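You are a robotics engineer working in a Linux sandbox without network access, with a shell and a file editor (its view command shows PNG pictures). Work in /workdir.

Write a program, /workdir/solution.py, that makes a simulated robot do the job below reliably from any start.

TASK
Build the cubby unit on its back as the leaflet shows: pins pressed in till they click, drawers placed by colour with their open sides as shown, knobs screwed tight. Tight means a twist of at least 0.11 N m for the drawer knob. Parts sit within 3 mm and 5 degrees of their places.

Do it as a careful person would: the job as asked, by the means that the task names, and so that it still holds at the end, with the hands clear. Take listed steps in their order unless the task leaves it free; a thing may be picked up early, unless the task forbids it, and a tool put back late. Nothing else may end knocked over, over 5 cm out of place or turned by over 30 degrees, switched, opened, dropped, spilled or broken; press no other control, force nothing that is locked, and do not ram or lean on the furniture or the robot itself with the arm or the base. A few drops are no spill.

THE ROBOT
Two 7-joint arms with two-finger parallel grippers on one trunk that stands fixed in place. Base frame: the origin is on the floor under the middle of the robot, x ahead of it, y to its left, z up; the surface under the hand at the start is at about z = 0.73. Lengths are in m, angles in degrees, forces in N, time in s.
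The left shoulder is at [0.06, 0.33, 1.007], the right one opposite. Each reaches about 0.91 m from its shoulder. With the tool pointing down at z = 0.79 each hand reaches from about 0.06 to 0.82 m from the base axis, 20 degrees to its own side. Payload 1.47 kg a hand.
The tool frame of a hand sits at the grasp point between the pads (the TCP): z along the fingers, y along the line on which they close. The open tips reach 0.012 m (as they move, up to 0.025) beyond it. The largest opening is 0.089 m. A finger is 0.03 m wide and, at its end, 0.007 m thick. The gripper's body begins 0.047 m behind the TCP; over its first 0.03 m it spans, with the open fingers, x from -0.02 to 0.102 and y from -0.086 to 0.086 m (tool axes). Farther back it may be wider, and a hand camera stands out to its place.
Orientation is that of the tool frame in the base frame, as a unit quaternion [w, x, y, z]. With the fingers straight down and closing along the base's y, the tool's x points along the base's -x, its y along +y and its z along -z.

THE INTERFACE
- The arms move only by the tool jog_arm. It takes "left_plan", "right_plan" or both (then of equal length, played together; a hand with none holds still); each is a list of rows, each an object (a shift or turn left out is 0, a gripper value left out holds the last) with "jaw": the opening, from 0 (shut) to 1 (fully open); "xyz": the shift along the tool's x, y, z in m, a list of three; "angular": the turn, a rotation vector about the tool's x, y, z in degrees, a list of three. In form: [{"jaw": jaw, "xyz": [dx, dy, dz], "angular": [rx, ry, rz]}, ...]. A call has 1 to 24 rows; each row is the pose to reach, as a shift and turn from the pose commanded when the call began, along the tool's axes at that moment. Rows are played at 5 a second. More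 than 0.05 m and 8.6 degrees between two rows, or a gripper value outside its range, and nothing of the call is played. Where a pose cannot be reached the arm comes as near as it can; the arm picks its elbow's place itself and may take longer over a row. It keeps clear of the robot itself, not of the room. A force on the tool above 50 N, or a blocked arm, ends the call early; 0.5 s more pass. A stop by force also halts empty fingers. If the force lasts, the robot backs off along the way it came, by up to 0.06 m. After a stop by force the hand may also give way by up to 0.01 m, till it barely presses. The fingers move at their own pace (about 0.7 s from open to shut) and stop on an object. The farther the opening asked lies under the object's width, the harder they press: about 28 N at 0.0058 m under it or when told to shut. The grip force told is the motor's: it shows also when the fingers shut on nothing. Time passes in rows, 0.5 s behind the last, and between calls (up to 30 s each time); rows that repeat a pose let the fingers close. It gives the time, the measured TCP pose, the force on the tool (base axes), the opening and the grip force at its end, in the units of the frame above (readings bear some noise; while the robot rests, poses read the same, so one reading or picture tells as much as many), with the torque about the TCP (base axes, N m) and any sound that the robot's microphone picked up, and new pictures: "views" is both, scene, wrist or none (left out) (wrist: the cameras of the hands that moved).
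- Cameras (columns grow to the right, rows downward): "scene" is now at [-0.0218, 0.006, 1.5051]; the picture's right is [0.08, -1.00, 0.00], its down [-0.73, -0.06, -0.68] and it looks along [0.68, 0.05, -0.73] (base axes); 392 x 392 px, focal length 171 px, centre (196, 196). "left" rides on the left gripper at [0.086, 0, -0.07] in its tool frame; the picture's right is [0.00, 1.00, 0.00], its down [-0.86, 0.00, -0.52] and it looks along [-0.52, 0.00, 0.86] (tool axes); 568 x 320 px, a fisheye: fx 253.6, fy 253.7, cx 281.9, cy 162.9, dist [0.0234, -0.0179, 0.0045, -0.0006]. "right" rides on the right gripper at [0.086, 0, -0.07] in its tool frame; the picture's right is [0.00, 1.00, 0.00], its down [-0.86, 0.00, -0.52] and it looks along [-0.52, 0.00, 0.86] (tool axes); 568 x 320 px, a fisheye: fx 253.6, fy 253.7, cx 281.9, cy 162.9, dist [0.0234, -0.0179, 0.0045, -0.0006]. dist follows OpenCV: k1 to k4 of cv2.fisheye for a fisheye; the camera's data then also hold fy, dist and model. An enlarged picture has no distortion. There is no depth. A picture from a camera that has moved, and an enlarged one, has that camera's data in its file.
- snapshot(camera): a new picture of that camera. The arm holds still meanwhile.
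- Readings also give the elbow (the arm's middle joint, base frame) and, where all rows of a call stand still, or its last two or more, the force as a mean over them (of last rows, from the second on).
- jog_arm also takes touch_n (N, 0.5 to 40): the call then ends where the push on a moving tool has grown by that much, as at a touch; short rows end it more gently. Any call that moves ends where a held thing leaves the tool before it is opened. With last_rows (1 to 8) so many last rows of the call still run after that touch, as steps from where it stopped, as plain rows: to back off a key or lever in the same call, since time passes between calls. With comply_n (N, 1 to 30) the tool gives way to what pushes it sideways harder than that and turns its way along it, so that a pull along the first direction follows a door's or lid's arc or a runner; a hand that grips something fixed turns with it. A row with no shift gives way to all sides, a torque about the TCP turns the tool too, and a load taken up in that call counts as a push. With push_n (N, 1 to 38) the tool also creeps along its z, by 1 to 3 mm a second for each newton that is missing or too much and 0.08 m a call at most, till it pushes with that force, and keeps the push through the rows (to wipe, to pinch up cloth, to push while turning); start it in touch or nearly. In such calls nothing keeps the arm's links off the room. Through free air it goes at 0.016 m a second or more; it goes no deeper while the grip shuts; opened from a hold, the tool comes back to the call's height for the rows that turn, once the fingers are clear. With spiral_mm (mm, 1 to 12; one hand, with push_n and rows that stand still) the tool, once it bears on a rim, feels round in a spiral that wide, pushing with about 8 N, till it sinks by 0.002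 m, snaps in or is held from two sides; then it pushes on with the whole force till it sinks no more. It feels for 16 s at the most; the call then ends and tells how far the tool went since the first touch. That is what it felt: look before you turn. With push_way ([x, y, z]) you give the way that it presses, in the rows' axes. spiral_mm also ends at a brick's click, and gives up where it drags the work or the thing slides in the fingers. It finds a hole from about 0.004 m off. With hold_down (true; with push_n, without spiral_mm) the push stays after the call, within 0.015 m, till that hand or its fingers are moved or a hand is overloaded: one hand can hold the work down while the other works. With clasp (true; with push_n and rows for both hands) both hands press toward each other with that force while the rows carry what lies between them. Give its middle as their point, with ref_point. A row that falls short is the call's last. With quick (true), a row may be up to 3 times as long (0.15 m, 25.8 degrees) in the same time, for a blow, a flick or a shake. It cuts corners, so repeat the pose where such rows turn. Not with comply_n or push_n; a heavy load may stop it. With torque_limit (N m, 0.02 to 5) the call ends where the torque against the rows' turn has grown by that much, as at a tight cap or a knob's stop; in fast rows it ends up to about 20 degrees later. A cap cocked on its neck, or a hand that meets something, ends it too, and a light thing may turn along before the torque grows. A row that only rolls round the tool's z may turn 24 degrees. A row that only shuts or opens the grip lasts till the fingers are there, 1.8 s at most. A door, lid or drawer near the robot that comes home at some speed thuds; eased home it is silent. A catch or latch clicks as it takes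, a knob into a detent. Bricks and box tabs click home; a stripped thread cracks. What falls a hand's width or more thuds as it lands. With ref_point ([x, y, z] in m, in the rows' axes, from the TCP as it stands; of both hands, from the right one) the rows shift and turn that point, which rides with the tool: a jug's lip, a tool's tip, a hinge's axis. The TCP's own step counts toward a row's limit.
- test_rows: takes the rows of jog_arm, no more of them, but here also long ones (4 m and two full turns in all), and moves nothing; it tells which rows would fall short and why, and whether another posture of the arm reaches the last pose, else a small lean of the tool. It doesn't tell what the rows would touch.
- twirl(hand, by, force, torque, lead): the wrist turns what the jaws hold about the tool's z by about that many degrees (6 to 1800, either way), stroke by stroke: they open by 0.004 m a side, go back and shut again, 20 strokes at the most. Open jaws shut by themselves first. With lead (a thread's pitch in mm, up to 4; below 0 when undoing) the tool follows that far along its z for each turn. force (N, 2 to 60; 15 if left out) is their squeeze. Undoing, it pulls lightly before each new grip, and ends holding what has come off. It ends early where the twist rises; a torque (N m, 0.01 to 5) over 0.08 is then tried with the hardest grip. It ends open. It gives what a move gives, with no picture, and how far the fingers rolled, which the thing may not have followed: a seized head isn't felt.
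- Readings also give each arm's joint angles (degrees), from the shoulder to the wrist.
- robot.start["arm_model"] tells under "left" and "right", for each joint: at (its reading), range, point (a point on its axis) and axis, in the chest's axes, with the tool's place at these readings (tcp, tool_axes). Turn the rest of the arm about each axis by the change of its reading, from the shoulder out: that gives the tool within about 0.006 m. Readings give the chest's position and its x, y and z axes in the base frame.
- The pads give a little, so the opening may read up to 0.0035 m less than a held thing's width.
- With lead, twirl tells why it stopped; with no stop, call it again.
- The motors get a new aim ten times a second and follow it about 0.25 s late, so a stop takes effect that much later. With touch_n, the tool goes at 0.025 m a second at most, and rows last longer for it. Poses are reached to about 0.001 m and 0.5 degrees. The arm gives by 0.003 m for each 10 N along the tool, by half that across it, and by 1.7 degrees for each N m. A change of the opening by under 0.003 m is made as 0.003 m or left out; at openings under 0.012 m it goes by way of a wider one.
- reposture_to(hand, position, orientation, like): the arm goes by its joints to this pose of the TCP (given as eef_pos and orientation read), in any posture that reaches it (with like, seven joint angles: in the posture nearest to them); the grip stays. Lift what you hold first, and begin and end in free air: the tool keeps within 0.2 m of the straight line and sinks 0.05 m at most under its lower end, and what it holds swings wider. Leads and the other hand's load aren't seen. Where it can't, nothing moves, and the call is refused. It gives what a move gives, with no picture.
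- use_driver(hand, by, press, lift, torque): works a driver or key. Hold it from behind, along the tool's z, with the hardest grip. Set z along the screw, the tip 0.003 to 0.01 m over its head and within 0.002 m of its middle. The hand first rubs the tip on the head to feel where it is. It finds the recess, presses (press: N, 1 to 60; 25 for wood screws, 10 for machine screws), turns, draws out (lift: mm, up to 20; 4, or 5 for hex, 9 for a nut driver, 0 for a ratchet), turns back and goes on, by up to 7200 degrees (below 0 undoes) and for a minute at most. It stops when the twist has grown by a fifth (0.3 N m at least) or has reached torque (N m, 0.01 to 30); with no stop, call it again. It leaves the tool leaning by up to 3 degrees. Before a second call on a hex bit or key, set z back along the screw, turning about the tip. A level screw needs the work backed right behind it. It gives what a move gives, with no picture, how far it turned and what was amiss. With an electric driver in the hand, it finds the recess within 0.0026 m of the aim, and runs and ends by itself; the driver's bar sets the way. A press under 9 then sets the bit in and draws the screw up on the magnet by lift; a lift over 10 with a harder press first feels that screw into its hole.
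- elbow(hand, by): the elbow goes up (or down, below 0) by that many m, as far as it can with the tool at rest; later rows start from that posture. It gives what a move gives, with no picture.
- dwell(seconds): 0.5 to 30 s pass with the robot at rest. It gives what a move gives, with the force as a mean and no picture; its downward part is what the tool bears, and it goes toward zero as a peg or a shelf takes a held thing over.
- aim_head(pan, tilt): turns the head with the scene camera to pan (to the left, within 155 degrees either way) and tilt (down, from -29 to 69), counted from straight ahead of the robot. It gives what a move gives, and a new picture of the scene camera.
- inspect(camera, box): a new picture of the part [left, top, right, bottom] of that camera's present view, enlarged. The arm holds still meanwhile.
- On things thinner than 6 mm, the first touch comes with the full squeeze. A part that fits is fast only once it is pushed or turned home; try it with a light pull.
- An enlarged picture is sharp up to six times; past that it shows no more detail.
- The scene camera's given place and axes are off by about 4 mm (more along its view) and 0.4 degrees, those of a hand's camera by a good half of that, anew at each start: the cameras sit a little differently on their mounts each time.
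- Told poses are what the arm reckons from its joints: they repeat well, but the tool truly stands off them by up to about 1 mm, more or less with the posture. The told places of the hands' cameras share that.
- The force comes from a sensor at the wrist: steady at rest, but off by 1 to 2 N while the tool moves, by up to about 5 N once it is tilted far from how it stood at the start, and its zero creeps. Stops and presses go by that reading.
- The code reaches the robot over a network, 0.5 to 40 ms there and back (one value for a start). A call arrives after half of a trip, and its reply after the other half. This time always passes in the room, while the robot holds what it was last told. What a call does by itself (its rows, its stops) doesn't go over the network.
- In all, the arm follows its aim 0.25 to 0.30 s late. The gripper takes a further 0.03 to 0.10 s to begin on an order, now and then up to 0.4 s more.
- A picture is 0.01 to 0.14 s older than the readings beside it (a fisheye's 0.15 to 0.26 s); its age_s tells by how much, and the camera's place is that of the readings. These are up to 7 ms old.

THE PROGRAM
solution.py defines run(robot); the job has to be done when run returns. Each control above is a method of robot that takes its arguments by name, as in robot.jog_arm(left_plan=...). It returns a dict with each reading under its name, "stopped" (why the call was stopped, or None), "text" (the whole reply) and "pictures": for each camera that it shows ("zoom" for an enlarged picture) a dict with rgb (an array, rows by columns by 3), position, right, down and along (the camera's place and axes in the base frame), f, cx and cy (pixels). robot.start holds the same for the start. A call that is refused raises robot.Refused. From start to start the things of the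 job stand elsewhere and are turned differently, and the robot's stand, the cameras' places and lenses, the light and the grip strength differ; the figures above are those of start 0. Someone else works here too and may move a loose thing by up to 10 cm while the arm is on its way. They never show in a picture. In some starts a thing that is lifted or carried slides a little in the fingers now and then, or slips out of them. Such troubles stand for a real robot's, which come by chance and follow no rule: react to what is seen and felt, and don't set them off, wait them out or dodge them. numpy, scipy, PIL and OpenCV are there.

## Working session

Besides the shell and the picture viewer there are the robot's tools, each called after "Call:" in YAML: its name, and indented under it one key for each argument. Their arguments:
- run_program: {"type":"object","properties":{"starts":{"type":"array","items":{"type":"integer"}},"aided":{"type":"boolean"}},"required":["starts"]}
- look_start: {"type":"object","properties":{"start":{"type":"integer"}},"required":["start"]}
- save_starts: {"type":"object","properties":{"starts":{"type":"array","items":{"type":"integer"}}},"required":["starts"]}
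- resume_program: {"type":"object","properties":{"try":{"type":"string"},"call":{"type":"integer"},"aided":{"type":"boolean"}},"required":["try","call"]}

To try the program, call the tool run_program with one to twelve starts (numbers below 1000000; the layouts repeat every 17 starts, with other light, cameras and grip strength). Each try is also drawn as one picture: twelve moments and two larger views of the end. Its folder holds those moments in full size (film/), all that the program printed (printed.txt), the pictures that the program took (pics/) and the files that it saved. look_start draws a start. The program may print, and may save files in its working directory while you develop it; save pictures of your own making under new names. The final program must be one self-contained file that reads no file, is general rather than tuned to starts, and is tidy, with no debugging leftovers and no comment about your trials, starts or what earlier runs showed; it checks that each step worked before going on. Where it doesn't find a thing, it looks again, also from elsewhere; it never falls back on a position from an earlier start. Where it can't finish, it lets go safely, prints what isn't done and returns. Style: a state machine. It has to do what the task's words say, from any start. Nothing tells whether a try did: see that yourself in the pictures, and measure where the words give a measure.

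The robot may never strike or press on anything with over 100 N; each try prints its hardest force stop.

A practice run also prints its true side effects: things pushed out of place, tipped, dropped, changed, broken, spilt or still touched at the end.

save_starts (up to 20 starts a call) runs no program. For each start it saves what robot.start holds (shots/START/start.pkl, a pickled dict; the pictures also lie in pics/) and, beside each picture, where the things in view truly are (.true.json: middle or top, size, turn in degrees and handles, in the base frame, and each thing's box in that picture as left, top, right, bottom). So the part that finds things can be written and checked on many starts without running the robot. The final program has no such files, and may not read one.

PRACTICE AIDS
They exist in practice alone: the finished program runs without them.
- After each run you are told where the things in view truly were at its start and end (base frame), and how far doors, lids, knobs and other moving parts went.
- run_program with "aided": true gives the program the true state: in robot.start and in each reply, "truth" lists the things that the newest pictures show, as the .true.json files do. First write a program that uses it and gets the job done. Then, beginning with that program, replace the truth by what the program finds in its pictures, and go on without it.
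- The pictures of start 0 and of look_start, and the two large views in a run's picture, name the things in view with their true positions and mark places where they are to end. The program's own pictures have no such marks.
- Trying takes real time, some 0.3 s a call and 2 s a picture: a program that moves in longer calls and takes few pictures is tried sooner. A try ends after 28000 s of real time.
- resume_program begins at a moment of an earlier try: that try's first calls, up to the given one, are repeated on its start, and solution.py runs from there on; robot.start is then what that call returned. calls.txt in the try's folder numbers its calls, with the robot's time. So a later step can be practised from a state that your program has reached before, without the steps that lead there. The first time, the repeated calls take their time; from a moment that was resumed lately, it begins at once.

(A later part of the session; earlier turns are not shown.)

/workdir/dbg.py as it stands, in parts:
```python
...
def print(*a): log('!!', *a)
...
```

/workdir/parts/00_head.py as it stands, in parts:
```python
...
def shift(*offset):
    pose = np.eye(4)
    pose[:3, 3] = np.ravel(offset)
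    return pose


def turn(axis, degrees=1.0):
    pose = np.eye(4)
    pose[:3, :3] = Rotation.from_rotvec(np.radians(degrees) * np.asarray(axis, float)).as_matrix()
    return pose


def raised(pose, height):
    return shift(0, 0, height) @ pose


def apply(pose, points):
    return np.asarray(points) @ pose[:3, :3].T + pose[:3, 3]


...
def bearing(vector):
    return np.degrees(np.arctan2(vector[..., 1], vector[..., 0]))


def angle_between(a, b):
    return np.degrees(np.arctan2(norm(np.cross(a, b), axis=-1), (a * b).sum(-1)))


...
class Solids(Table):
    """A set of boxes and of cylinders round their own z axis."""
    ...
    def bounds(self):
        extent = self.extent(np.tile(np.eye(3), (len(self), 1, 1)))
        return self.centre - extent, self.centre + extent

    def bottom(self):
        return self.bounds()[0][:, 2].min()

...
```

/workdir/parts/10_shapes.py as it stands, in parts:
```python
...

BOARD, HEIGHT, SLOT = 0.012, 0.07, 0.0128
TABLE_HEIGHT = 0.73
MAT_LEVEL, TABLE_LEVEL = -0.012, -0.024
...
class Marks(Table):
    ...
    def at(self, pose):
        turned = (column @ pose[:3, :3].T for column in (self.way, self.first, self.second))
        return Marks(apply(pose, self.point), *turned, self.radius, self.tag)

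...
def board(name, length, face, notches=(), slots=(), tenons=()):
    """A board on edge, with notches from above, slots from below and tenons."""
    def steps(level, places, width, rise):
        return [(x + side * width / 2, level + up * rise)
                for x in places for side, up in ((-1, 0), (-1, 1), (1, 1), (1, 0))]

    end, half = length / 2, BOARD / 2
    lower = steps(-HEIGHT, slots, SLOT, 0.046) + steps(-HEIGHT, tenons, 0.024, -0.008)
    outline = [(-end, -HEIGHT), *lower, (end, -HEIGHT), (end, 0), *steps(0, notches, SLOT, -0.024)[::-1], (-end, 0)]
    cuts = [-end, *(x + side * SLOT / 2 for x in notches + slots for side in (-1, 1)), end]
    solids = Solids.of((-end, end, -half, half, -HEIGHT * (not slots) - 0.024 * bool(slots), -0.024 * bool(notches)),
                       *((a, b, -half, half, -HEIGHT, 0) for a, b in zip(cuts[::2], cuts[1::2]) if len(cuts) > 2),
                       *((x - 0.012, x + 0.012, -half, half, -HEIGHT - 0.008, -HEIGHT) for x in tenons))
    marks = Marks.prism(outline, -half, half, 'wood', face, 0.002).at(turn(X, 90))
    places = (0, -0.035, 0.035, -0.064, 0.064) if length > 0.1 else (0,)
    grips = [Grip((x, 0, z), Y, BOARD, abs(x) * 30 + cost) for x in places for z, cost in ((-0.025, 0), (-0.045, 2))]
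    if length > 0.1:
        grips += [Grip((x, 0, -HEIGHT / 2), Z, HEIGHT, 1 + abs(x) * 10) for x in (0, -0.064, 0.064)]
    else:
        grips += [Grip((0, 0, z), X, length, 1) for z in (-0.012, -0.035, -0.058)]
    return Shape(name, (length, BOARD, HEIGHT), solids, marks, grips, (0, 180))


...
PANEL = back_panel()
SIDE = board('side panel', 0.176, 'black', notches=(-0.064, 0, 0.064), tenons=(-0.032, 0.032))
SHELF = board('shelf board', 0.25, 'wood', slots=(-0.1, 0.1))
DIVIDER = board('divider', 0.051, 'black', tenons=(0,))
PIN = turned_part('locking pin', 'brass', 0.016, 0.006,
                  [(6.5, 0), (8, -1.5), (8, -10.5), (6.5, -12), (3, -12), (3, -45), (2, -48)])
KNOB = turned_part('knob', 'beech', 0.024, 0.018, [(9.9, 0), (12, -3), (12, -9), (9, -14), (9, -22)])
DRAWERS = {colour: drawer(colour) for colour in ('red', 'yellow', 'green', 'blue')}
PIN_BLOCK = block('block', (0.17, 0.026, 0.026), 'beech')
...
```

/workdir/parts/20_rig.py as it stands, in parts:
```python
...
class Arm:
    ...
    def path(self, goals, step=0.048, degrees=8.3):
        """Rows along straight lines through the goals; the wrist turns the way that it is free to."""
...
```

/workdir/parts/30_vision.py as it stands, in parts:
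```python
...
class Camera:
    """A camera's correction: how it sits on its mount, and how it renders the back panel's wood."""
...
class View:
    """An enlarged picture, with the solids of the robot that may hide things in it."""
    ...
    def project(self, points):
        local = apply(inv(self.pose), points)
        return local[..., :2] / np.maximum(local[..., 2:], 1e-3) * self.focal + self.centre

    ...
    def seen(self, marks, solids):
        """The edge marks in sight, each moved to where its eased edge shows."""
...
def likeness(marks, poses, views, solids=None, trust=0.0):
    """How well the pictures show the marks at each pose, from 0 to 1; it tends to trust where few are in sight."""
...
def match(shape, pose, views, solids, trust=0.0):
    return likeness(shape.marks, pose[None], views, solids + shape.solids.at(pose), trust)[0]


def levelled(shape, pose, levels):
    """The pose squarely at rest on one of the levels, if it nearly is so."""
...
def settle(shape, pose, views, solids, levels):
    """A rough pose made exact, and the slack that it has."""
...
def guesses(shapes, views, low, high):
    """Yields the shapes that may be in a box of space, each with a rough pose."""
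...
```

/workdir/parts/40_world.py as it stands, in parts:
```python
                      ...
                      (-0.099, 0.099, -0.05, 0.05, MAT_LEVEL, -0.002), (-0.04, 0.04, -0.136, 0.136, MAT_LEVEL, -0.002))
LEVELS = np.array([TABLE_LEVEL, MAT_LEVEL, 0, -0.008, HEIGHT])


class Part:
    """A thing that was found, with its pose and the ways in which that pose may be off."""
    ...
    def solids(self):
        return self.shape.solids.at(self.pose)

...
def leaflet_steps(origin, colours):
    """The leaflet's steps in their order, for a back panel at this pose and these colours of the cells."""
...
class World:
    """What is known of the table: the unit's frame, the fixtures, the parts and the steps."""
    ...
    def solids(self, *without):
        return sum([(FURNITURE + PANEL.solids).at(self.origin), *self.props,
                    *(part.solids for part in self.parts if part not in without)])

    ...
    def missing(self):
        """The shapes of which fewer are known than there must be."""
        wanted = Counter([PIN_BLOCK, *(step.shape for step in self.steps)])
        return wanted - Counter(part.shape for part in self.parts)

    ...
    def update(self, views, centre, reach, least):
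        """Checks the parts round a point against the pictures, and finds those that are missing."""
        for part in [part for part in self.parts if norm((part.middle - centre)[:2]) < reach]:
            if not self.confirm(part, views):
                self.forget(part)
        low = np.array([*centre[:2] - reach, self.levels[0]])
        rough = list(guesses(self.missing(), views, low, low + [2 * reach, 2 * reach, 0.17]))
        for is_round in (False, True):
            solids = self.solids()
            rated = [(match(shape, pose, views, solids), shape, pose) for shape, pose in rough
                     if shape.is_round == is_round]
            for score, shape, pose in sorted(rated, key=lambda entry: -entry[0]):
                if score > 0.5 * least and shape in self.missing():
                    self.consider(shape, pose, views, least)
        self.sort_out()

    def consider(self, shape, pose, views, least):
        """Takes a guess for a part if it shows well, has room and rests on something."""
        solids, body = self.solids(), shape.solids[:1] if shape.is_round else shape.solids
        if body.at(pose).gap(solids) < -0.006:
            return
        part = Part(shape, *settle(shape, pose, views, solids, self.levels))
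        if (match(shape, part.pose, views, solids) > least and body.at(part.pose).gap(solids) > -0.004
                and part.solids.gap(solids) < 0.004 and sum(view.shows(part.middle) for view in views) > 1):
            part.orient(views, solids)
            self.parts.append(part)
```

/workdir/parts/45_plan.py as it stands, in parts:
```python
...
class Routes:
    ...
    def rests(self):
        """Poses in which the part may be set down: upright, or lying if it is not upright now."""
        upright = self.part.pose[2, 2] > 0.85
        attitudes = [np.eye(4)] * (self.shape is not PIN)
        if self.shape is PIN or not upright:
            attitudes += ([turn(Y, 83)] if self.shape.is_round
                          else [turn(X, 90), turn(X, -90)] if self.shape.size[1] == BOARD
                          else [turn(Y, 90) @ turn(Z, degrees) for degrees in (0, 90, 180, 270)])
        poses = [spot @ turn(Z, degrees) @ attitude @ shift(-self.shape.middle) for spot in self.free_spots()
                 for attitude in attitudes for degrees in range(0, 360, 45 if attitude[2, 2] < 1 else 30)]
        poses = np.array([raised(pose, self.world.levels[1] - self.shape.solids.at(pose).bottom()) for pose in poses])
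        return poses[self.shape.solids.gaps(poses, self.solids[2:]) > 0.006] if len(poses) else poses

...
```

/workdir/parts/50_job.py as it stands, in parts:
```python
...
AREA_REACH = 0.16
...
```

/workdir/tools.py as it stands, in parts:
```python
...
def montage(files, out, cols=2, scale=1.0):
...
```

```bash
cd /workdir && cat parts/50_job.py
```

```text
# ---------------------------------------------------------------- the job

class State(Enum):
    FIND_KIT = auto()
    READ_LEAFLET = auto()
    CALIBRATE = auto()
    SURVEY = auto()
    CHOOSE = auto()
    PICK = auto()
    ROUTE = auto()
    SET_DOWN = auto()
    HAND_OVER = auto()
    FIT = auto()
    FASTEN = auto()
    CHECK = auto()
    RECOVER = auto()
    REVIEW = auto()
    FINISH = auto()
    DONE = auto()


AREAS = [(-0.13, -0.29), (0.09, -0.29), (-0.03, 0.29), (-0.08, 0), (0.1, 0), (0.13, 0.3), (-0.17, 0.3),
         (0, -0.5), (0, 0.5)]
AREA_REACH = 0.16
PATIENCE = 8
KNOB_PITCH, KNOB_TORQUE = 1.0, 0.16
PRESS_FORCE = 28
IN_HAND = np.array([0.002, 0.0001, 0.003, 0.1, 2.5, 0.1])
Hold = namedtuple('Hold', 'arm part grasp')


class Job:
    """The state machine. Each state is the method of the same name, and gives the next state."""

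    def __init__(self, robot):
        self.rig = Rig(robot)
        self.eyes = Eyes(self.rig)
        self.world = self.step = self.hold = self.routes = self.leg = self.hint = None
        self.arm = self.rig.arms[0]
        self.holding = False
        self.troubles = Counter()
        self.rounds = 0

    def run(self):
        state = State.FIND_KIT
        while state is not State.DONE:
            try:
                state = getattr(self, state.name.lower())()
            except Trouble as trouble:
                print(f'{state.name}: {trouble}')
                self.troubles[self.step] += 1
                state = State.RECOVER if self.troubles[self.step] < PATIENCE else State.FINISH

    # ------------------------------------------------------------ getting about

    def park(self, arm):
        home = shift(0.3, 0.5 * arm.outward, 1.08) @ turn(Z, 60 * arm.outward) @ FINGERS_DOWN
        if apart(arm.aim, home) > 0.01:
            self.go(arm, home, FULL_OPENING)

    def travel(self, arm, goal, opening=None, onward=()):
        """Takes one hand to the goal, with the other out of its way."""
        self.park(self.rig.other(arm))
        self.arm = arm
        self.go(arm, goal, opening, onward)

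    def go(self, arm, goal, opening=None, onward=()):
        """Takes a hand and its load up, over everything and down to the goal, from where it is to go onward."""
        laden = self.holding and self.hold.arm is arm
        body = HAND + fingers(min(arm.opening, opening or 1), max(arm.opening, opening or 0))
        if laden:
            body += self.hold.part.solids.at(inv(self.hold.part.pose @ self.hold.grasp))

        def way(height):
            return [raised(pose, max(0, height - pose[2, 3])) for pose in (arm.aim, goal)]

        height = min(arm.aim[2, 3], goal[2, 3])
        while self.world and height < 1.15:
            first, last = way(height)
            across = np.array([first, *arm.path([first, last])[len(arm.path([first])):]])
            if body.gaps(across, self.world.obstacles(laden and self.hold.part), horizon=0.02).min() > 0.016:
                break
            height += 0.015
        if not arm.can_reach([*way(height), goal, *onward]):
            try:
                arm.move(raised(arm.aim, max(0, height + 0.08 - arm.aim[2, 3])))
                arm.reposture(way(height + 0.08)[1])
                if not arm.can_reach([goal, *onward]):
                    raise Trouble(f'the {arm.side} arm cannot get there')
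            except Trouble:
                arm.mishaps.append(goal)
                raise
        first, last = way(height)
        if apart(first, arm.aim) > 0.001 and opening is not None:
            arm.move(first)
        corners = [pose for pose, end in ((first, arm.aim), (last, goal)) if apart(pose, end) > 0.001]
        arm.move(*corners, goal, opening=opening, settle=1)

    def descend(self, arm, tool, free):
        """Goes along the fingers to a pose, by feel over the last stretch."""
        arm.move(tool @ shift(0, 0, -free))
        if arm.feel(tool, 10)['stopped'] and norm(arm.pose[:3, 3] - tool[:3, 3]) > 0.003:
            arm.mishaps.append(tool)
            raise Trouble('the fingers met something on their way')

    def withdraw(self, arm, opening=None):
        """Lets go, and backs away along the fingers."""
        self.holding = False
        if opening:
            arm.jaws(opening)
        arm.move(arm.aim @ shift(0, 0, -STANDOFF), settle=1)

    # ------------------------------------------------------------ looking

    def views_of(self, arm, point, radius, rolls):
        """Pictures of a point from several sides with one hand."""
        views = []
        for roll in rolls:
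            azimuth = bearing(point - arm.shoulder) + roll
            slants, distances = np.array(list(itertools.product(range(30, -41, -10), (0.32, 0.27)))).T
            poses = np.array([viewpoint(point, azimuth, *choice) for choice in zip(slants, distances)])
            costs = arm.effort(poses) + (30 - slants) / 10 + 10 * (0.32 - distances) + crowding(
                (HAND + fingers(FULL_OPENING)).gaps(poses, self.world.obstacles(), horizon=0.037) - 0.025)
            if np.isfinite(costs.min()):
                try:
                    self.travel(arm, poses[costs.argmin()], FULL_OPENING)
                except Trouble as trouble:
                    print(f'a viewpoint is left out: {trouble}')
                    continue
                views.append(self.eyes.picture(arm, point, radius))
        return views

    def look_round(self, centre, least):
        """Brings the knowledge of one area up to date from the nearer hand and from the head."""
        arm = min(self.rig.arms, key=lambda arm: norm(arm.shoulder - centre))
        rolls = np.array([-110, 0, 110]) * arm.outward + (0, 25, -25)[self.rounds % 3]
        views = self.views_of(arm, centre, 0.21, rolls)
        self.park(arm)
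        views.append(self.eyes.picture(None, centre, 0.21))
        if len(views) > 1:
            self.world.update(views, centre, AREA_REACH, least)

    def close_look(self, arm, part, with_head=False):
        """Pictures of a part from where the hand is."""
        radius = 0.6 * norm(np.subtract(*part.solids[:1].bounds())) + 0.03
        return [self.eyes.picture(eye, part.middle, radius) for eye in (arm, None)[:1 + with_head]]

    def check_hold(self, with_head):
        """Makes sure that the part is still held, and measures how it sits in the fingers."""
        arm, part, grasp = self.hold
        if not self.grips():
            raise Trouble(f'the {part.shape.name} is no longer held')
        part.pose, part.slack = arm.pose @ inv(grasp), IN_HAND
        self.world.confirm(part, self.close_look(arm, part, with_head), axes=arm.pose)
        self.hold = Hold(arm, part, inv(part.pose) @ arm.pose)

    def nearest_grasp(self):
        return apart(self.hold.grasp, grasps_of(self.hold.part.shape).tool).argmin()

    @property
    def width(self):
        return grasps_of(self.hold.part.shape).width[self.nearest_grasp()]

    def grips(self):
        return abs(self.hold.arm.opening - self.width) < 0.0045

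    # ------------------------------------------------------------ states

    def find_kit(self):
        """Finds the back panel from the head."""
        for arm in self.rig.arms:
            self.park(arm)
        if self.troubles[None]:
            self.eyes.turn_head((0, 25, -25)[self.troubles[None] % 3])
        level = TABLE_HEIGHT - TABLE_LEVEL
        view = self.eyes.picture(None, np.array([0.55, 0, level]), 0.36)
        spots = np.array([shift(x, y, level) for x in np.arange(0.3, 0.8, 0.012) for y in np.arange(-0.3, 0.3, 0.012)])
        poses = np.concatenate([spots @ turn(Z, degrees) for degrees in range(-40, 41, 8)])
        origin = climb(PANEL, poses, [view], 2 * sliding(PANEL))[0]
        self.world = World(origin)
        if match(PANEL, origin, [view], FURNITURE.at(origin)) < 0.25:
            raise Trouble('the back panel is not in sight')
        return State.READ_LEAFLET

    def read_leaflet(self):
        """Finds the leaflet on its stand, and reads the drawers' colours from its view from above."""
        world = self.world
        views = [self.eyes.picture(None, apply(world.origin, (0.26, 0.03, 0.1)), 0.32)]
        sloped = turn(Y, -60) @ shift(LEAFLET.size[0] / 2, 0, 0)
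        poses = np.array([world.origin @ shift(x, y, TABLE_LEVEL + 0.003) @ turn(Z, degrees) @ sloped
                          for x in np.arange(0.14, 0.27, 0.012) for y in np.arange(-0.15, 0.2, 0.012)
                          for degrees in range(-24, 25, 3)])
        slack, solids = 2.5 * sliding(LEAFLET), FURNITURE.at(world.origin)
        pose = refine(LEAFLET, climb(LEAFLET, poses, views, slack)[0], views, solids, slack,
                      reaches=(0.008, 0.005, 0.003, 0.002))
        squares = np.array([[(-0.103 + 0.39 * x + dx, -0.101 + 0.39 * y + dy, 0) for dx in (-0.007, 0.007)
                             for dy in (-0.007, 0.007)] for x, y in CELLS])
        shown = {colour: views[0].colour_at(views[0].project(apply(pose, squares)), COLOURS.index(colour))[0].mean(1)
                 for colour in DRAWERS}
        colours = [max(DRAWERS, key=lambda colour: shown[colour][k]) for k in range(len(CELLS))]
        if len(set(colours)) < len(CELLS):
            raise Trouble('the leaflet cannot be read')
        world.props = [Solids.of((-0.1485, 0.1485, -0.212, 0.212, -0.15, 0.001)).at(pose)]
        world.colours = colours
        return State.CALIBRATE

    def calibrate(self):
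        """Fits the back panel and the three cameras to each other."""
        world, origin = self.world, self.world.origin
        views = [self.eyes.picture(None, origin[:3, 3], 0.17)]
        for arm in self.rig.arms:
            views += self.views_of(arm, origin[:3, 3], 0.19, arm.outward * np.array([-115, -10, 90]))
        world.origin = refine(PANEL, origin, views, FURNITURE.at(origin), sliding(PANEL) * [7, 7, 1, 1, 1, 3],
                              cameras=list(self.eyes.cameras.values()),
                              reaches=(0.012, 0.008, 0.005, 0.003, 0.002, 0.001, 0.001))
        for camera in self.eyes.cameras.values():
            own = [view for view in views if view.camera is camera]
            if not own or match(PANEL, world.origin, own, FURNITURE.at(world.origin)) < 0.35:
                raise Trouble('a camera does not show the back panel where the others do')
            camera.balance(own, apply(world.origin, [(x, y, 0) for x in (-0.07, 0, 0.07) for y in (-0.07, 0, 0.07)]))
        world.steps = leaflet_steps(world.origin, world.colours)
        return State.SURVEY

    def survey(self):
        """Looks for what is missing: where it was last, and then area by area."""
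        world, first = self.world, not self.world.parts
        areas = [apply(world.origin, (x, y, 0.02)) for x, y in AREAS]
        if self.hint is not None:
            areas = [np.array([*self.hint[:2], areas[0][2]]), *sorted(areas, key=lambda area: norm(area - self.hint))]
        for centre in areas:
            self.look_round(centre, least=(0.36, 0.3, 0.25)[min(self.troubles[self.step] // 2, 2)])
            if not world.missing():
                break
        if first:
            world.add_racks()
        self.hint, self.rounds = None, self.rounds + 1
        return State.CHOOSE

    def choose(self):
        """Takes up the first step that is not done, and plans a part's way for it."""
        self.step = step = next((step for step in self.world.steps if not step.done), None)
        if step is None:
            return State.REVIEW
        if step.part:
            return State.FASTEN
        arms, options = self.rig.arms, []
        entries = {part: strains(arms, part.shape, [part.pose], self.world.solids(part))[:, 0]
                   + grasps_of(part.shape).cost for part in self.world.loose(step.shape)}
        for part in sorted(entries, key=lambda part: entries[part].min()):
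            if not options or min(options)[0] > DIRECT_ENOUGH + 2:
                routes = Routes(arms, self.world, step, part)
                options.append((*routes.best(entries[part]), len(options), routes))
        if not options or min(options)[0] == np.inf:
            self.hint = next((part.middle for part in entries), None)
            self.hold = None
            raise Trouble(f'there is no {step.shape.name} that a hand can take')
        _, a, n, _, self.routes = min(options)
        self.hold = Hold(arms[a], self.routes.part, self.routes.grasps.tool[n])
        return State.PICK

    def pick(self):
        """Looks at the part from just over it, takes it and lifts it."""
        (arm, part, grasp), width = self.hold, self.width
        tool = part.pose @ grasp
        self.travel(arm, tool @ shift(0, 0, -STANDOFF), width + SPREAD, onward=[tool])
        planned = part.pose
        if not self.world.confirm(part, self.close_look(arm, part)):
            raise Trouble(f'the {part.shape.name} is not where it was')
        if part.shape.is_round:
            part.pose = frame(part.pose[:3, 3], planned[:3, 1], part.pose[:3, 2])
        if apart(part.pose, planned) > 0.01:
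            return State.CHOOSE
        tool = part.pose @ grasp
        arm.move(tool @ shift(0, 0, -STANDOFF + 0.02))
        self.descend(arm, tool, free=0.04)
        arm.jaws(0)
        self.holding = self.grips()
        if not self.holding:
            arm.mishaps.append(tool)
            raise Trouble(f'the fingers missed the {part.shape.name}')
        if arm.feel(raised(arm.aim, 0.012), 20)['stopped']:
            self.holding = False
            raise Trouble(f'the {part.shape.name} did not come free')
        arm.move(raised(arm.aim, 0.075), settle=1)
        return State.ROUTE

    def route(self):
        """Finds how the part is held, and with that its next leg."""
        self.check_hold(with_head=False)
        a, n = self.rig.arms.index(self.hold.arm), self.nearest_grasp()
        if self.routes is None or self.routes.legs[a][n].cost > 3 * DIRECT_ENOUGH:
            self.routes = Routes(self.rig.arms, self.world, self.step, self.hold.part)
            entry = np.full_like(self.routes.costs(), np.inf)
            entry[a, n] = 0
            self.routes.best(entry)
        self.leg, self.routes = self.routes.legs[a][n], None
        if self.leg.kind is None:
            raise Trouble(f'there is no way on for the {self.hold.part.shape.name}')
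        return self.leg.kind

    def carry(self, goal, height):
        """Brings the held part to a height over its goal, and gives the tool's pose for the goal."""
        arm = self.hold.arm
        self.travel(arm, raised(goal @ self.hold.grasp, height), onward=[goal @ self.hold.grasp])
        self.check_hold(with_head=True)
        if self.hold.part.shape.is_round:
            goal = frame(goal[:3, 3], self.hold.part.pose[:3, 1], goal[:3, 2])
        if apart(self.hold.part.pose, raised(goal, height)) > 0.03:
            raise Trouble(f'the {self.hold.part.shape.name} is held otherwise than planned')
        arm.move(raised(goal @ self.hold.grasp, height - 0.006))
        return goal @ self.hold.grasp

    def set_down(self):
        """Sets the part on the mat, for a better grasp."""
        arm, part, _ = self.hold
        arm.feel(raised(self.carry(self.leg.goal, 0.02), -0.003), 4)
        part.pose = arm.pose @ inv(self.hold.grasp)
        self.withdraw(arm, self.width + SPREAD)
        level = levelled(part.shape, part.pose, self.world.levels)
        if level is None:
            self.world.forget(part)
            self.hint = part.middle
            return State.SURVEY
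        part.pose, part.slack = level, sliding(part.shape)
        part.orient([], None)
        return State.CHOOSE

    def hand_over(self):
        """Passes the part to the other hand in the air."""
        giver, part, _ = self.hold
        taker, grasps, width = self.rig.other(giver), grasps_of(part.shape), self.width
        self.carry(self.leg.goal, 0.006)
        part.pose = giver.pose @ inv(self.hold.grasp)
        tool = part.pose @ grasps.tool[self.leg.grasp]
        self.go(taker, tool @ shift(0, 0, -STANDOFF - 0.02), grasps.width[self.leg.grasp] + SPREAD, onward=[tool])
        self.world.confirm(part, self.close_look(taker, part) + self.close_look(giver, part), axes=giver.pose)
        self.descend(taker, part.pose @ grasps.tool[self.leg.grasp], free=0.05)
        taker.jaws(0)
        if abs(taker.opening - grasps.width[self.leg.grasp]) > 0.0045:
            taker.jaws(grasps.width[self.leg.grasp] + SPREAD)
            taker.move(taker.aim @ shift(0, 0, -STANDOFF))
            raise Trouble('the other hand missed the part')
        self.hold, self.arm = Hold(taker, part, grasps.tool[self.leg.grasp]), taker
        giver.jaws(min(FULL_OPENING, width + SPREAD))
        giver.move(giver.aim @ shift(0, 0, -STANDOFF))
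        return State.ROUTE

    def fit(self):
        """Lowers the part into its place by feel, and searches where it meets a rim."""
        (arm, part, _), step = self.hold, self.step
        rise = self.leg.goal[2, 3] - step.target[2, 3]
        tool = self.carry(self.leg.goal, step.fit.entry + 0.016 - rise)
        for _ in range(3):
            arm.feel(raised(arm.aim, tool[2, 3] - arm.aim[2, 3] - 0.002 * (rise == 0)), step.fit.force)
            if not self.grips() or arm.pose[2, 3] - tool[2, 3] + rise < step.fit.engaged:
                break
            arm.press(10, spiral_mm=4)
        else:
            raise Trouble(f'the {part.shape.name} does not go in')
        if not self.grips():
            raise Trouble(f'the {part.shape.name} is no longer held')
        part.pose, part.slack = arm.pose @ inv(self.hold.grasp), IN_HAND
        step.part, step.fast = part, part.shape not in (PIN, KNOB)
        if part.shape is KNOB:
            return State.FASTEN
        self.withdraw(arm, self.width + LET_GO)
        if part.shape is PIN:
            return State.FASTEN
        part.pose = raised(self.leg.goal, -rise)
        return State.CHECK

    def fasten(self):
        """Screws a knob tight, or presses any other part home; a pin has to click."""
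        step, part = self.step, self.step.part
        if part.shape is KNOB:
            self.screw(step, part)
        else:
            self.press_home(step, part)
        step.fast, part.pose = True, step.target
        return State.CHECK

    def from_above(self, part, tools, opening):
        """The arm and the pose among these that are handiest for working on a part."""
        room = crowding((HAND + fingers(opening)).gaps(tools, self.world.solids(part), 0.1 * Z))
        costs = np.array([np.maximum(arm.effort(tools), arm.effort(raised(tools, STANDOFF))) + room
                          + 5 * apart(tools, arm.aim) for arm in self.rig.arms])
        if costs.min() == np.inf:
            raise Trouble(f'no hand gets at the {part.shape.name}')
        a, k = np.unravel_index(costs.argmin(), costs.shape)
        return self.rig.arms[a], tools[k]

    def press_home(self, step, part):
        top = step.target[:3, 3] + (0.009 if part.shape in DRAWERS.values() else 0) * Z
        tools = np.array([shift(top + tip_length(0) * Z) @ turn(Z, degrees) @ FINGERS_DOWN
                          for degrees in range(0, 360, 10)])
        arm, tool = self.from_above(part, tools, 0)
        self.travel(arm, raised(tool, step.fit.engaged + 0.012), 0, onward=[tool])
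        reply = arm.feel(raised(tool, -0.01), PRESS_FORCE)
        left_over = arm.pose[2, 3] - tool[2, 3]
        arm.move(raised(arm.aim, 0.02))
        arm.move(raised(arm.aim, STANDOFF - 0.02), opening=FULL_OPENING, settle=1)
        if not reply['stopped'] or abs(left_over) > (0.004 if 'snap' in reply['text'] else 0.002):
            raise Trouble(f'the {part.shape.name} did not go home')

    def screw(self, step, part):
        arm = self.arm
        if not self.holding:
            grasp = turn(Y, 180) @ shift(0, 0, 0.015 - tip_length(0.024))
            arm, tool = self.from_above(part, np.array([shift(part.pose[:3, 3]) @ spin @ grasp
                                                        for spin in KNOB.symmetry]), 0.024 + SPREAD)
            self.travel(arm, raised(tool, 0.04), 0.024 + SPREAD, onward=[tool])
            self.descend(arm, tool, free=0.025)
        self.holding = False
        for _ in range(4):
            reply = arm.twirl(by=900, lead=KNOB_PITCH, torque=KNOB_TORQUE)
            if reply['stopped']:
                break
        self.withdraw(arm, 0.024 + SPREAD)
        if 'torque asked for' not in (reply['stopped'] or ''):
            raise Trouble(f'the knob did not get tight: {reply["stopped"]}')

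    def check(self):
        """Looks whether the part has come to its place."""
        step, part = self.step, self.step.part
        part.slack = anyhow(part.shape) / 6
        if not self.world.confirm(part, self.close_look(self.arm, part, with_head=True)) or not step.done:
            raise Trouble(f'the {part.shape.name} does not show in its place')
        return State.CHOOSE

    def recover(self):
        """Gets the hand clear after a trouble, and goes on from what is left."""
        arm, self.routes = self.arm, None
        if self.holding and self.grips():
            arm.feel(raised(arm.aim, np.clip(self.world.origin[2, 3] + 0.15 - arm.aim[2, 3], 0.002, 0.09)), 25)
            return State.ROUTE
        self.holding = False
        if self.world and arm.aim[2, 3] < self.world.origin[2, 3] + 0.13:
            arm.jaws(min(arm.opening + LET_GO, FULL_OPENING))
            arm.play(arm.path([arm.aim @ shift(0, 0, -0.05)], step=0.02))
        if not self.world or not self.world.steps:
            return State.FIND_KIT
        part = self.step and (self.step.part or self.hold and self.hold.part)
        if part:
            self.hint = arm.pose[:3, 3]
            self.world.forget(part)
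        self.hold = None
        return State.SURVEY

    def review(self):
        """Looks the whole unit over from several sides."""
        self.look_round(apply(self.world.origin, (0, 0, 0.06)), least=0.36)
        if not all(step.done for step in self.world.steps):
            self.hold = None
            raise Trouble('the unit is not as the leaflet shows')
        return State.FINISH

    def finish(self):
        """Lets go of what is held, takes the hands away and tells what is not done."""
        try:
            if self.holding:
                self.hold.arm.feel(raised(self.hold.arm.aim, -0.3), 4)
                self.withdraw(self.hold.arm, self.width + LET_GO)
            for arm in self.rig.arms:
                self.park(arm)
        except Trouble as trouble:
            print(f'The hands could not be parked: {trouble}')
        steps = self.world.steps if self.world else []
        undone = [step.shape.name for step in steps if not step.done] if steps else ['everything']
        print(f'Not done: {", ".join(undone)}.' if undone else 'The cubby unit is built.')
        return State.DONE


def run(robot):
    Job(robot).run()
```

```bash
cd /workdir && cat dbg.py && cat mont.py tools.py && ls runs | tail -20 && ls runs/013_start0 | head -50
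```

```text
# ======== practice only
import pickle, time, traceback, builtins
_log = open('log.txt', 'w'); _J = [None]; _N = [0]
np.set_printoptions(suppress=True, linewidth=220, precision=1, legacy='1.25')
def log(*a):
    j = _J[0]; _log.write(('%6.1f ' % j.rig.readings['t'] if j else '') + ' '.join(map(str, a)) + '\n'); _log.flush()
def print(*a): log('!!', *a)
def pstr(p):
    w = _J[0].world; q = inv(w.origin) @ p if w else p
    return '%s y%.0f t%.1f' % ((q[:3, 3] * 1e3).round(1), bearing(q[:3, 0]), angle_between(Z, q[:3, 2]))
def truth_err(part):
    T = _J[0].rig.readings.get('truth') or []
    lo, hi = part.solids.bounds(); c = (lo.min(0) + hi.max(0)) / 2
    key = part.shape.name.split()[-1] if part.shape not in DRAWERS.values() else part.shape.name
    key = {'panel': 'side', 'board': 'shelf'}.get(key, key)
    T = [t for t in T if key in t['name'] and (key != 'knob' or 'small' not in t['name']) and norm(c - t['centre']) < .03]
    if not T: return ''
    t = min(T, key=lambda t: norm(c - t['centre']))
    return 'ERR%s ty%s tt%s' % (((c - t['centre']) * 1e3).round(1), t['yaw'], t['tilt'])
_pic = Eyes.picture
def picture(self, arm, point, radius):
    v = _pic(self, arm, point, radius); v.n = _N[0]; _N[0] += 1
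    p = dict(self.rig.readings['pictures']['zoom']); ok, p['rgb'] = cv2.imencode('.png', p['rgb'])
    pickle.dump((p, arm.side if arm else 'scene', v.screens.columns, self.rig.readings.get('truth')), open('v%03d.pkl' % v.n, 'wb'))
    return v
Eyes.picture = picture
def dump(name, extra):
    j = _J[0]; w = j.world
    pickle.dump(dict(origin=w.origin, props=[p.columns for p in w.props], colours=w.colours, parts=[(p.shape.name, p.pose, p.slack) for p in w.parts],
                     steps=[(w.parts.index(s.part) if s.part in w.parts else None, s.fast) for s in w.steps],
                     cams={k: (c.mount, c.wood) for k, c in j.eyes.cameras.items()}, **extra), open(name + '.pkl', 'wb'))
_conf = World.confirm; _quiet = [0]
def confirm(self, part, views, axes=None, least=0.3):
    before = part.pose
    if not _quiet[0]: dump('c%03d' % views[0].n, dict(views=[v.n for v in views], part=self.parts.index(part), axes=axes))
    ok = _conf(self, part, views, axes, least)
    s0, s1 = (match(part.shape, p, views, self.solids(part), .65) for p in (before, part.pose))
    d = (part.pose - before)[:3, 3] * 1e3
    if not _quiet[0] or not ok or norm(d) > 2:
        log('  confirm', part.shape.name, [v.n for v in views], ok, '%.2f>%.2f' % (s0, s1), 'd', d, 'rot %.1f' % (angle_between(before[:3, 2], part.pose[:3, 2])), pstr(part.pose), truth_err(part), *([(part.votes - part.votes[0]).round(2).tolist()] if part.votes.any() else []))
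    return ok
World.confirm = confirm
_upd = World.update
def update(self, views, centre, reach, least):
    dump('u%03d' % views[0].n, dict(views=[v.n for v in views], centre=centre, least=least))
    t = time.process_time(); old = list(self.parts); _quiet[0] = 1; _upd(self, views, centre, reach, least); _quiet[0] = 0
    log('  update', [v.n for v in views], pstr(shift(centre)), 'cpu %.0f' % (time.process_time() - t), 'missing', {k.name: n for k, n in self.missing().items()})
    for p in self.parts:
        if p not in old: log('    +', p.shape.name, '%.2f' % match(p.shape, p.pose, views, self.solids(p)), pstr(p.pose), truth_err(p))
World.update = update
_call = Rig.call; _C = [0]
def call(self, tool, **kw):
    _C[0] += 1
    r = _call(self, tool, **kw)
    heard = [l for l in r['text'].split('\n') if 'heard' in l]
    if r['stopped'] or heard or tool in ('twirl', 'reposture_to') or 'spiral_mm' in kw or 'fall short' in r['text']:
        a = _J[0].arm
        log('   #%d' % _C[0], tool, {k: v for k, v in kw.items() if 'plan' not in k and k not in ('push_way', 'position', 'orientation', 'hand')}, (r['stopped'] or (r['text'] if tool == 'test_rows' else ''))[:150], heard, 'tcp', pstr(a.pose).split(' y')[0], 'w%.1f' % (a.opening * 1e3))
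    return r
Rig.call = call
def _wrap(name):
    f = getattr(Job, name)
    def g(self):
        _J[0] = self; t = time.process_time()
        if name == 'choose' and self.world.steps:
            k = next((i for i, s in enumerate(self.world.steps) if not s.done), 99)
            if k >= STOP_AT: return State.REVIEW if k == 99 else State.FINISH
        if name not in ('choose', 'route', 'check'): log(name.upper(), '#%d' % _C[0])
        s = f(self)
        if name == 'choose' and s is State.PICK:
            a, part, g = self.hold; tool = part.pose @ g; leg = self.routes.legs[self.rig.arms.index(a)][self.nearest_grasp()]
            log('STEP', self.world.steps.index(self.step), part.shape.name, a.side, pstr(part.pose), 'lean %.0f roll %.0f' % (angle_between(-Z, tool[:3, 2]), a.roll_for(tool)), 'g', g[:3, 3] * 1e3, 'w%.0f' % (self.width * 1e3), leg.kind.name, '%.1f' % leg.cost, 'cpu %.1f' % (time.process_time() - t))
        if name == 'route': log('  leg', self.leg.kind.name, pstr(self.leg.goal), '%.1f' % self.leg.cost)
        if name == 'calibrate': log(self.world.origin[:3, 3] * 1e3, self.world.colours)
        return s
    setattr(Job, name, g)
for _s in State:
    if _s is not State.DONE: _wrap(_s.name.lower())
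_run = run
def run(robot):
    try: _run(robot)
    except Exception: log(traceback.format_exc()); builtins.print('CRASH')
    j = _J[0]; builtins.print('done', sum(s.done for s in j.world.steps), 'troubles', sum(j.troubles.values()))
import sys,pickle,cv2,numpy as np
from tools import montage
# usage: mont.py cols scale pkl...
L=[]
for f in sys.argv[3:]:
    p=pickle.load(open(f,'rb'))[0]; L.append(p['rgb'][...,::-1].copy())
montage(L,'tmp/a.png',int(sys.argv[1]),float(sys.argv[2]))
import cv2, numpy as np, sys
def montage(files, out, cols=2, scale=1.0):
    ims=[cv2.imread(f) if isinstance(f,str) else f for f in files]
    ims=[cv2.resize(i,None,fx=scale,fy=scale,interpolation=cv2.INTER_CUBIC) for i in ims]
    h=max(i.shape[0] for i in ims); w=max(i.shape[1] for i in ims)
    rows=(len(ims)+cols-1)//cols
    M=np.zeros((rows*h,cols*w,3),np.uint8)
    for k,i in enumerate(ims):
        r,c=divmod(k,cols); M[r*h:r*h+i.shape[0],c*w:c*w+i.shape[1]]=i
    cv2.imwrite(out,M)
if __name__=='__main__':
    montage(sys.argv[4:],sys.argv[1],int(sys.argv[2]),float(sys.argv[3]))
009_start0
010_start1
010_start7
011_start0
011_start10
011_start11
011_start12
011_start13
011_start2
011_start3
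011_start4
011_start5
011_start6
011_start8
011_start9
012_start14
012_start15
012_start16
013_start0
013_start7
c033.pkl
c034.pkl
c035.pkl
c037.pkl
c039.pkl
c040.pkl
c041.pkl
c043.pkl
c045.pkl
c046.pkl
c047.pkl
c049.pkl
c051.pkl
c052.pkl
c053.pkl
c055.pkl
c057.pkl
c058.pkl
c059.pkl
c061.pkl
calls.txt
film
film.png
log.txt
pics
printed.txt
solution.py
u009.pkl
u013.pkl
u017.pkl
u021.pkl
u025.pkl
u029.pkl
v000.pkl
v001.pkl
v002.pkl
v003.pkl
v004.pkl
v005.pkl
v006.pkl
v007.pkl
v008.pkl
v009.pkl
v010.pkl
v011.pkl
v012.pkl
v013.pkl
v014.pkl
v015.pkl
v016.pkl
```

```bash
cd /workdir && cat > off.py <<'EOF'
# offline loader for debug dumps
import pickle, glob, sys, time, os
src=''.join(open(f).read() for f in sorted(glob.glob('/workdir/parts/*.py')))
exec(compile(src,'parts','exec'))
np.set_printoptions(suppress=True, linewidth=220, precision=1, legacy='1.25')
SH={s.name:s for s in [PANEL,SIDE,SHELF,DIVIDER,PIN,KNOB,PIN_BLOCK,*DRAWERS.values()]}
def load(path):
    d=pickle.load(open(path,'rb')); folder=os.path.dirname(path)
    w=World(d['origin']); w.props=[Solids(*c) for c in d['props']]; w.colours=d['colours']
    w.parts=[Part(SH[n],p,s) for n,p,s in d['parts']]
    w.steps=leaflet_steps(w.origin,w.colours)
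    for s,(k,f) in zip(w.steps,d['steps']): s.part=None if k is None else w.parts[k]; s.fast=f
    cams={}
    for k,(m,wood) in d['cams'].items():
        cams[k]=Camera((.002,.3)); cams[k].mount=m; cams[k].wood=wood
    views=[getview(folder,n,cams) for n in d['views']]
    d['cams']=cams
    return w,views,d
def getview(folder,n,cams):
    p,name,scr,truth=pickle.load(open('%s/v%03d.pkl'%(folder,n),'rb'))
    p['rgb']=cv2.imdecode(p['rgb'],1)
    v=View(p,cams[name],Solids(*scr)); v.rgb=p['rgb']; v.truth=truth; v.n=n; v.name=name
    return v
def pstr(w,p):
    q=inv(w.origin)@p
    return '%s y%.0f t%.1f'%((q[:3,3]*1e3).round(1),bearing(q[:3,0]),angle_between(Z,q[:3,2]))
def terr(part,views):
    T=[t for v in views for t in (v.truth or [])]
    lo,hi=part.solids.bounds(); c=(lo.min(0)+hi.max(0))/2
    key=part.shape.name.split()[-1] if part.shape not in DRAWERS.values() else part.shape.name
    key={'panel':'side','board':'shelf'}.get(key,key)
    T=[t for t in T if key in t['name'] and (key!='knob' or 'small' not in t['name']) and norm(c-t['centre'])<.03]
    if not T: return None,''
    t=min(T,key=lambda t:norm(c-t['centre']))
    return norm(c-t['centre'])*1e3,'ERR%s ty%s tt%s'%(((c-t['centre'])*1e3).round(1),t['yaw'],t['tilt'])
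def draw(views,items,w,out='tmp/a.png',cols=2,scale=1.0,crop=None):
    from tools import montage
    L=[]
    for v in views:
        S=2; im=cv2.resize(v.rgb[...,::-1].copy(),None,fx=S,fy=S,interpolation=cv2.INTER_CUBIC)
        for k,(shape,pose) in enumerate(items):
            pts,_,_=v.seen(shape.marks.at(pose),shape.solids.at(pose))
            for u in v.project(pts): cv2.circle(im,tuple(((u+.5)*S).astype(int).tolist()),1,[(0,0,255),(0,255,0),(255,0,0),(255,0,255),(0,255,255)][k%5],-1)
        if crop is not None:
            u=((v.project(crop[0])+.5)*S).astype(int); h=int(crop[1]*v.focal/norm(crop[0]-v.eye)*S)
            im=cv2.copyMakeBorder(im,2000,2000,2000,2000,cv2.BORDER_CONSTANT)[u[1]+2000-h:u[1]+2000+h,u[0]+2000-h:u[0]+2000+h]
        L.append(cv2.resize(im,(int(640*scale),)*2,interpolation=cv2.INTER_AREA))
    montage(L,out,cols,1.0)
EOF
python3 - <<'EOF'
import re
p='/workdir/parts/40_world.py'; s=open(p).read()
s=s.replace("LEVELS = np.array([TABLE_LEVEL, MAT_LEVEL, 0, -0.008, HEIGHT])\n","")
s=s.replace('''    @property
    def levels(self):
        return self.origin[2, 3] + LEVELS
''','''    def levels(self, point):
        """The heights on which things may rest at this point."""
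        over_panel = (abs(apply(inv(self.origin), point)[:2]) < PANEL.size[:2] / 2).all()
        return self.origin[2, 3] + np.array([-TENON, 0, HEIGHT] if over_panel else [TABLE_LEVEL, MAT_LEVEL])
''')
s=s.replace("low = np.array([*centre[:2] - reach, self.levels[0]])","low = np.array([*centre[:2] - reach, self.origin[2, 3] + TABLE_LEVEL])")
s=s.replace("settle(shape, pose, views, solids, self.levels))","settle(shape, pose, views, solids, self.levels(pose[:3, 3])))")
open(p,'w').write(s)
p='/workdir/parts/45_plan.py'; s=open(p).read()
s=s.replace("""        poses = np.array([raised(pose, self.world.levels[1] - self.shape.solids.at(pose).bottom()) for pose in poses])""","""        mat = self.world.origin[2, 3] + MAT_LEVEL
        poses = np.array([raised(pose, mat - self.shape.solids.at(pose).bottom()) for pose in poses])""")
open(p,'w').write(s)
p='/workdir/parts/50_job.py'; s=open(p).read()
s=s.replace("levelled(part.shape, part.pose, self.world.levels)","levelled(part.shape, part.pose, self.world.levels(part.middle))")
open(p,'w').write(s)
p='/workdir/parts/10_shapes.py'; s=open(p).read()
s=s.replace("BOARD, HEIGHT, SLOT = 0.012, 0.07, 0.0128","BOARD, HEIGHT, SLOT, TENON = 0.012, 0.07, 0.0128, 0.008")
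s=s.replace("tenons, 0.024, -0.008)","tenons, 0.024, -TENON)").replace("-HEIGHT - 0.008, -HEIGHT)","-HEIGHT - TENON, -HEIGHT)")
open(p,'w').write(s)
EOF
cat > t6.py <<'EOF'
from off import *
for f in sys.argv[1:]:
    w,views,d=load(f); old=list(w.parts); t=time.time()
    w.update(views,d['centre'],AREA_REACH,d['least'])
    print(f,'%.1fs'%(time.time()-t),{k.name:n for k,n in w.missing().items()})
    for p in w.parts:
        if p not in old: print('   +',p.shape.name,'%.2f'%match(p.shape,p.pose,views,w.solids(p)),pstr(w,p.pose),terr(p,views)[1])
EOF
python3 t6.py runs/013_start0/u0{09,13,17}.pkl runs/013_start7/u0{09,13,17}.pkl
```

```text
runs/013_start0/u009.pkl 6.8s {'side panel': 2, 'shelf board': 3, 'divider': 3, 'red drawer': 1}
   + green drawer 0.62 [ -37.4 -220.    68. ] y-68 t0.0 ERR[0.2 0.5 0.6] ty-68.0 tt0
   + yellow drawer 0.60 [ -10.4 -305.    68. ] y-95 t0.0 ERR[0.3 0.6 0.6] ty-95.0 tt0
   + blue drawer 0.58 [  36.5 -191.9   68. ] y-88 t0.0 ERR[0.1 0.7 0.6] ty92.0 tt0
   + block 0.50 [-160.1 -266.9  -12. ] y-90 t180.0 
   + knob 0.49 [ -95.  -250.8   10. ] y-0 t0.0 ERR[0.7 0.6 0.1] ty-90.0 tt0
   + knob 0.48 [ -58.2 -366.8   10. ] y-0 t0.0 
   + knob 0.47 [-106.1 -393.9   10. ] y-0 t0.0 
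   + locking pin 0.46 [-147.  -155.9   36. ] y-0 t0.0 ERR[0.5 0.5 0.1] ty-131.0 tt0
   + knob 0.46 [ -94.9 -194.9   10. ] y-0 t0.0 ERR[0.7 0.6 0.1] ty-90.0 tt0
   + locking pin 0.40 [-179.1 -279.7   36. ] y-0 t0.0 
   + locking pin 0.43 [-191.  -239.9   36. ] y-0 t0.0 ERR[0.6 0.5 0.1] ty-117.0 tt0
   + locking pin 0.38 [-197.2 -354.6   36. ] y-0 t0.0 
runs/013_start0/u013.pkl 2.8s {'side panel': 2, 'shelf board': 3, 'divider': 3}
   + red drawer 0.57 [ 247.5 -247.9    2.5] y105 t90.0 ERR[-4.  -1.8  0.6] ty91.0 tt90
runs/013_start0/u017.pkl 1.7s {'shelf board': 1, 'divider': 3}
   + shelf board 0.64 [ 89.9 300.1  58. ] y90 t0.0 ERR[-0.1  0.8  0.1] ty-90.0 tt0
   + shelf board 0.61 [ 30.1 300.2  58. ] y90 t0.0 ERR[0.1 0.8 0.1] ty-90.0 tt0
   + side panel 0.59 [-89.6 270.1  66. ] y90 t0.0 ERR[0.4 0.6 0.1] ty0.0 tt0
   + side panel 0.56 [-149.6  270.3   66. ] y90 t0.0 ERR[0.4 0.7 0.1] ty0.0 tt0
runs/013_start7/u009.pkl 6.1s {'side panel': 2, 'shelf board': 3, 'divider': 3, 'blue drawer': 1, 'red drawer': 1}
   + yellow drawer 0.65 [ -10.5 -305.3   68. ] y-95 t0.0 ERR[-0.3  0.5  0.5] ty-95.0 tt0
   + block 0.58 [-160.2 -267.3   14. ] y-90 t0.0 
   + green drawer 0.58 [ -10.7 -215.3   68. ] y-82 t0.0 ERR[-0.5  0.5  0.5] ty-82.0 tt0
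   + knob 0.53 [ -66.1 -153.    10. ] y-0 t0.0 ERR[ 0.1  0.8 -0. ] ty-12.0 tt0
   + knob 0.50 [ -74.  -236.2   10. ] y-0 t0.0 ERR[ 0.2  0.6 -0. ] ty56.0 tt0
   + knob 0.51 [ -95.2 -307.2   10. ] y-0 t0.0 
   + knob 0.48 [ -73.3 -407.2   10. ] y-0 t0.0 
   + locking pin 0.48 [-203.2 -274.1   36. ] y-0 t0.0 
   + locking pin 0.46 [-235.2 -311.    24. ] y-0 t0.0 
   + locking pin 0.39 [-216.6 -235.2    2.8] y124 t28.4 ERR[18.7 -5.6 -8.1] ty-80.0 tt69
   + locking pin 0.41 [-160.2 -161.1   36. ] y-0 t0.0 ERR[ 0.   0.6 -0. ] ty176.0 tt0
runs/013_start7/u013.pkl 3.7s {'side panel': 2, 'shelf board': 3, 'divider': 3}
   + blue drawer 0.64 [  96.9 -198.6   68. ] y82 t0.0 ERR[0.1 0.2 0.5] ty82.0 tt0
   + red drawer 0.54 [ 115.9 -326.2   68. ] y20 t0.0 ERR[0.1 0.6 0.5] ty20.0 tt0
runs/013_start7/u017.pkl 1.7s {'divider': 3}
   + shelf board 0.63 [ 89.8 299.9  58. ] y90 t0.0 ERR[-0.1  0.7 -0. ] ty-90.0 tt0
   + shelf board 0.60 [ 29.9 299.8  58. ] y90 t0.0 ERR[-0.   0.6 -0. ] ty-90.0 tt0
   + side panel 0.59 [-150.   269.8   66. ] y90 t0.0 ERR[ 0.1  0.5 -0. ] ty0.0 tt0
   + side panel 0.57 [-89.9 269.7  66. ] y90 t0.0 ERR[ 0.2  0.5 -0. ] ty0.0 tt0
   + shelf board 0.48 [-30.6 301.3  61. ] y90 t6.6 ERR[3.5 2.3 3.2] ty-90.0 tt0
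```

```bash
cd /workdir && cat > t7.py <<'EOF'
from off import *
w,views,d=load('runs/013_start0/u017.pkl')
centre=d['centre']; reach=AREA_REACH
low = np.array([*centre[:2] - reach, w.origin[2, 3] + TABLE_LEVEL])
rough=list(guesses([SHELF],views,low,low+[2*reach,2*reach,.17]))
for s,p in rough: print(pstr(w,p),'%.2f'%match(s,p,views,w.solids()))
true=w.origin@shift(-.03,.3,.058)@turn(Z,90)
print(match(SHELF,true,views,w.solids()), likeness(SHELF.sample,true[None],views), likeness(SHELF.sketch,true[None],views))
draw(views,[(SHELF,true)],w)
EOF
python3 t7.py
```

```text
[ 89.6 301.2  59.3] y90 t0.4 0.64
[ 30.2 301.   59.3] y90 t0.3 0.62
[ 90.1 301.3 -11.4] y90 t179.4 0.55
[ 30.3 300.8 -10.6] y90 t179.0 0.49
[ 32.8 302.6 -17.4] y91 t179.2 0.38
[ 99.8 300.3  46.4] y90 t0.2 0.50
[ 95.9 302.7 -20.2] y90 t179.1 0.43
[ 83.7 298.9  67.1] y90 t0.7 0.44
[ 84.  302.9  -1. ] y91 t178.4 0.40
[-150.   232.7   -1.5] y-90 t178.6 0.31
[-89.5 232.3  -1.2] y-90 t179.7 0.28
0.5650469820830569 [0.6] [0.6]
```

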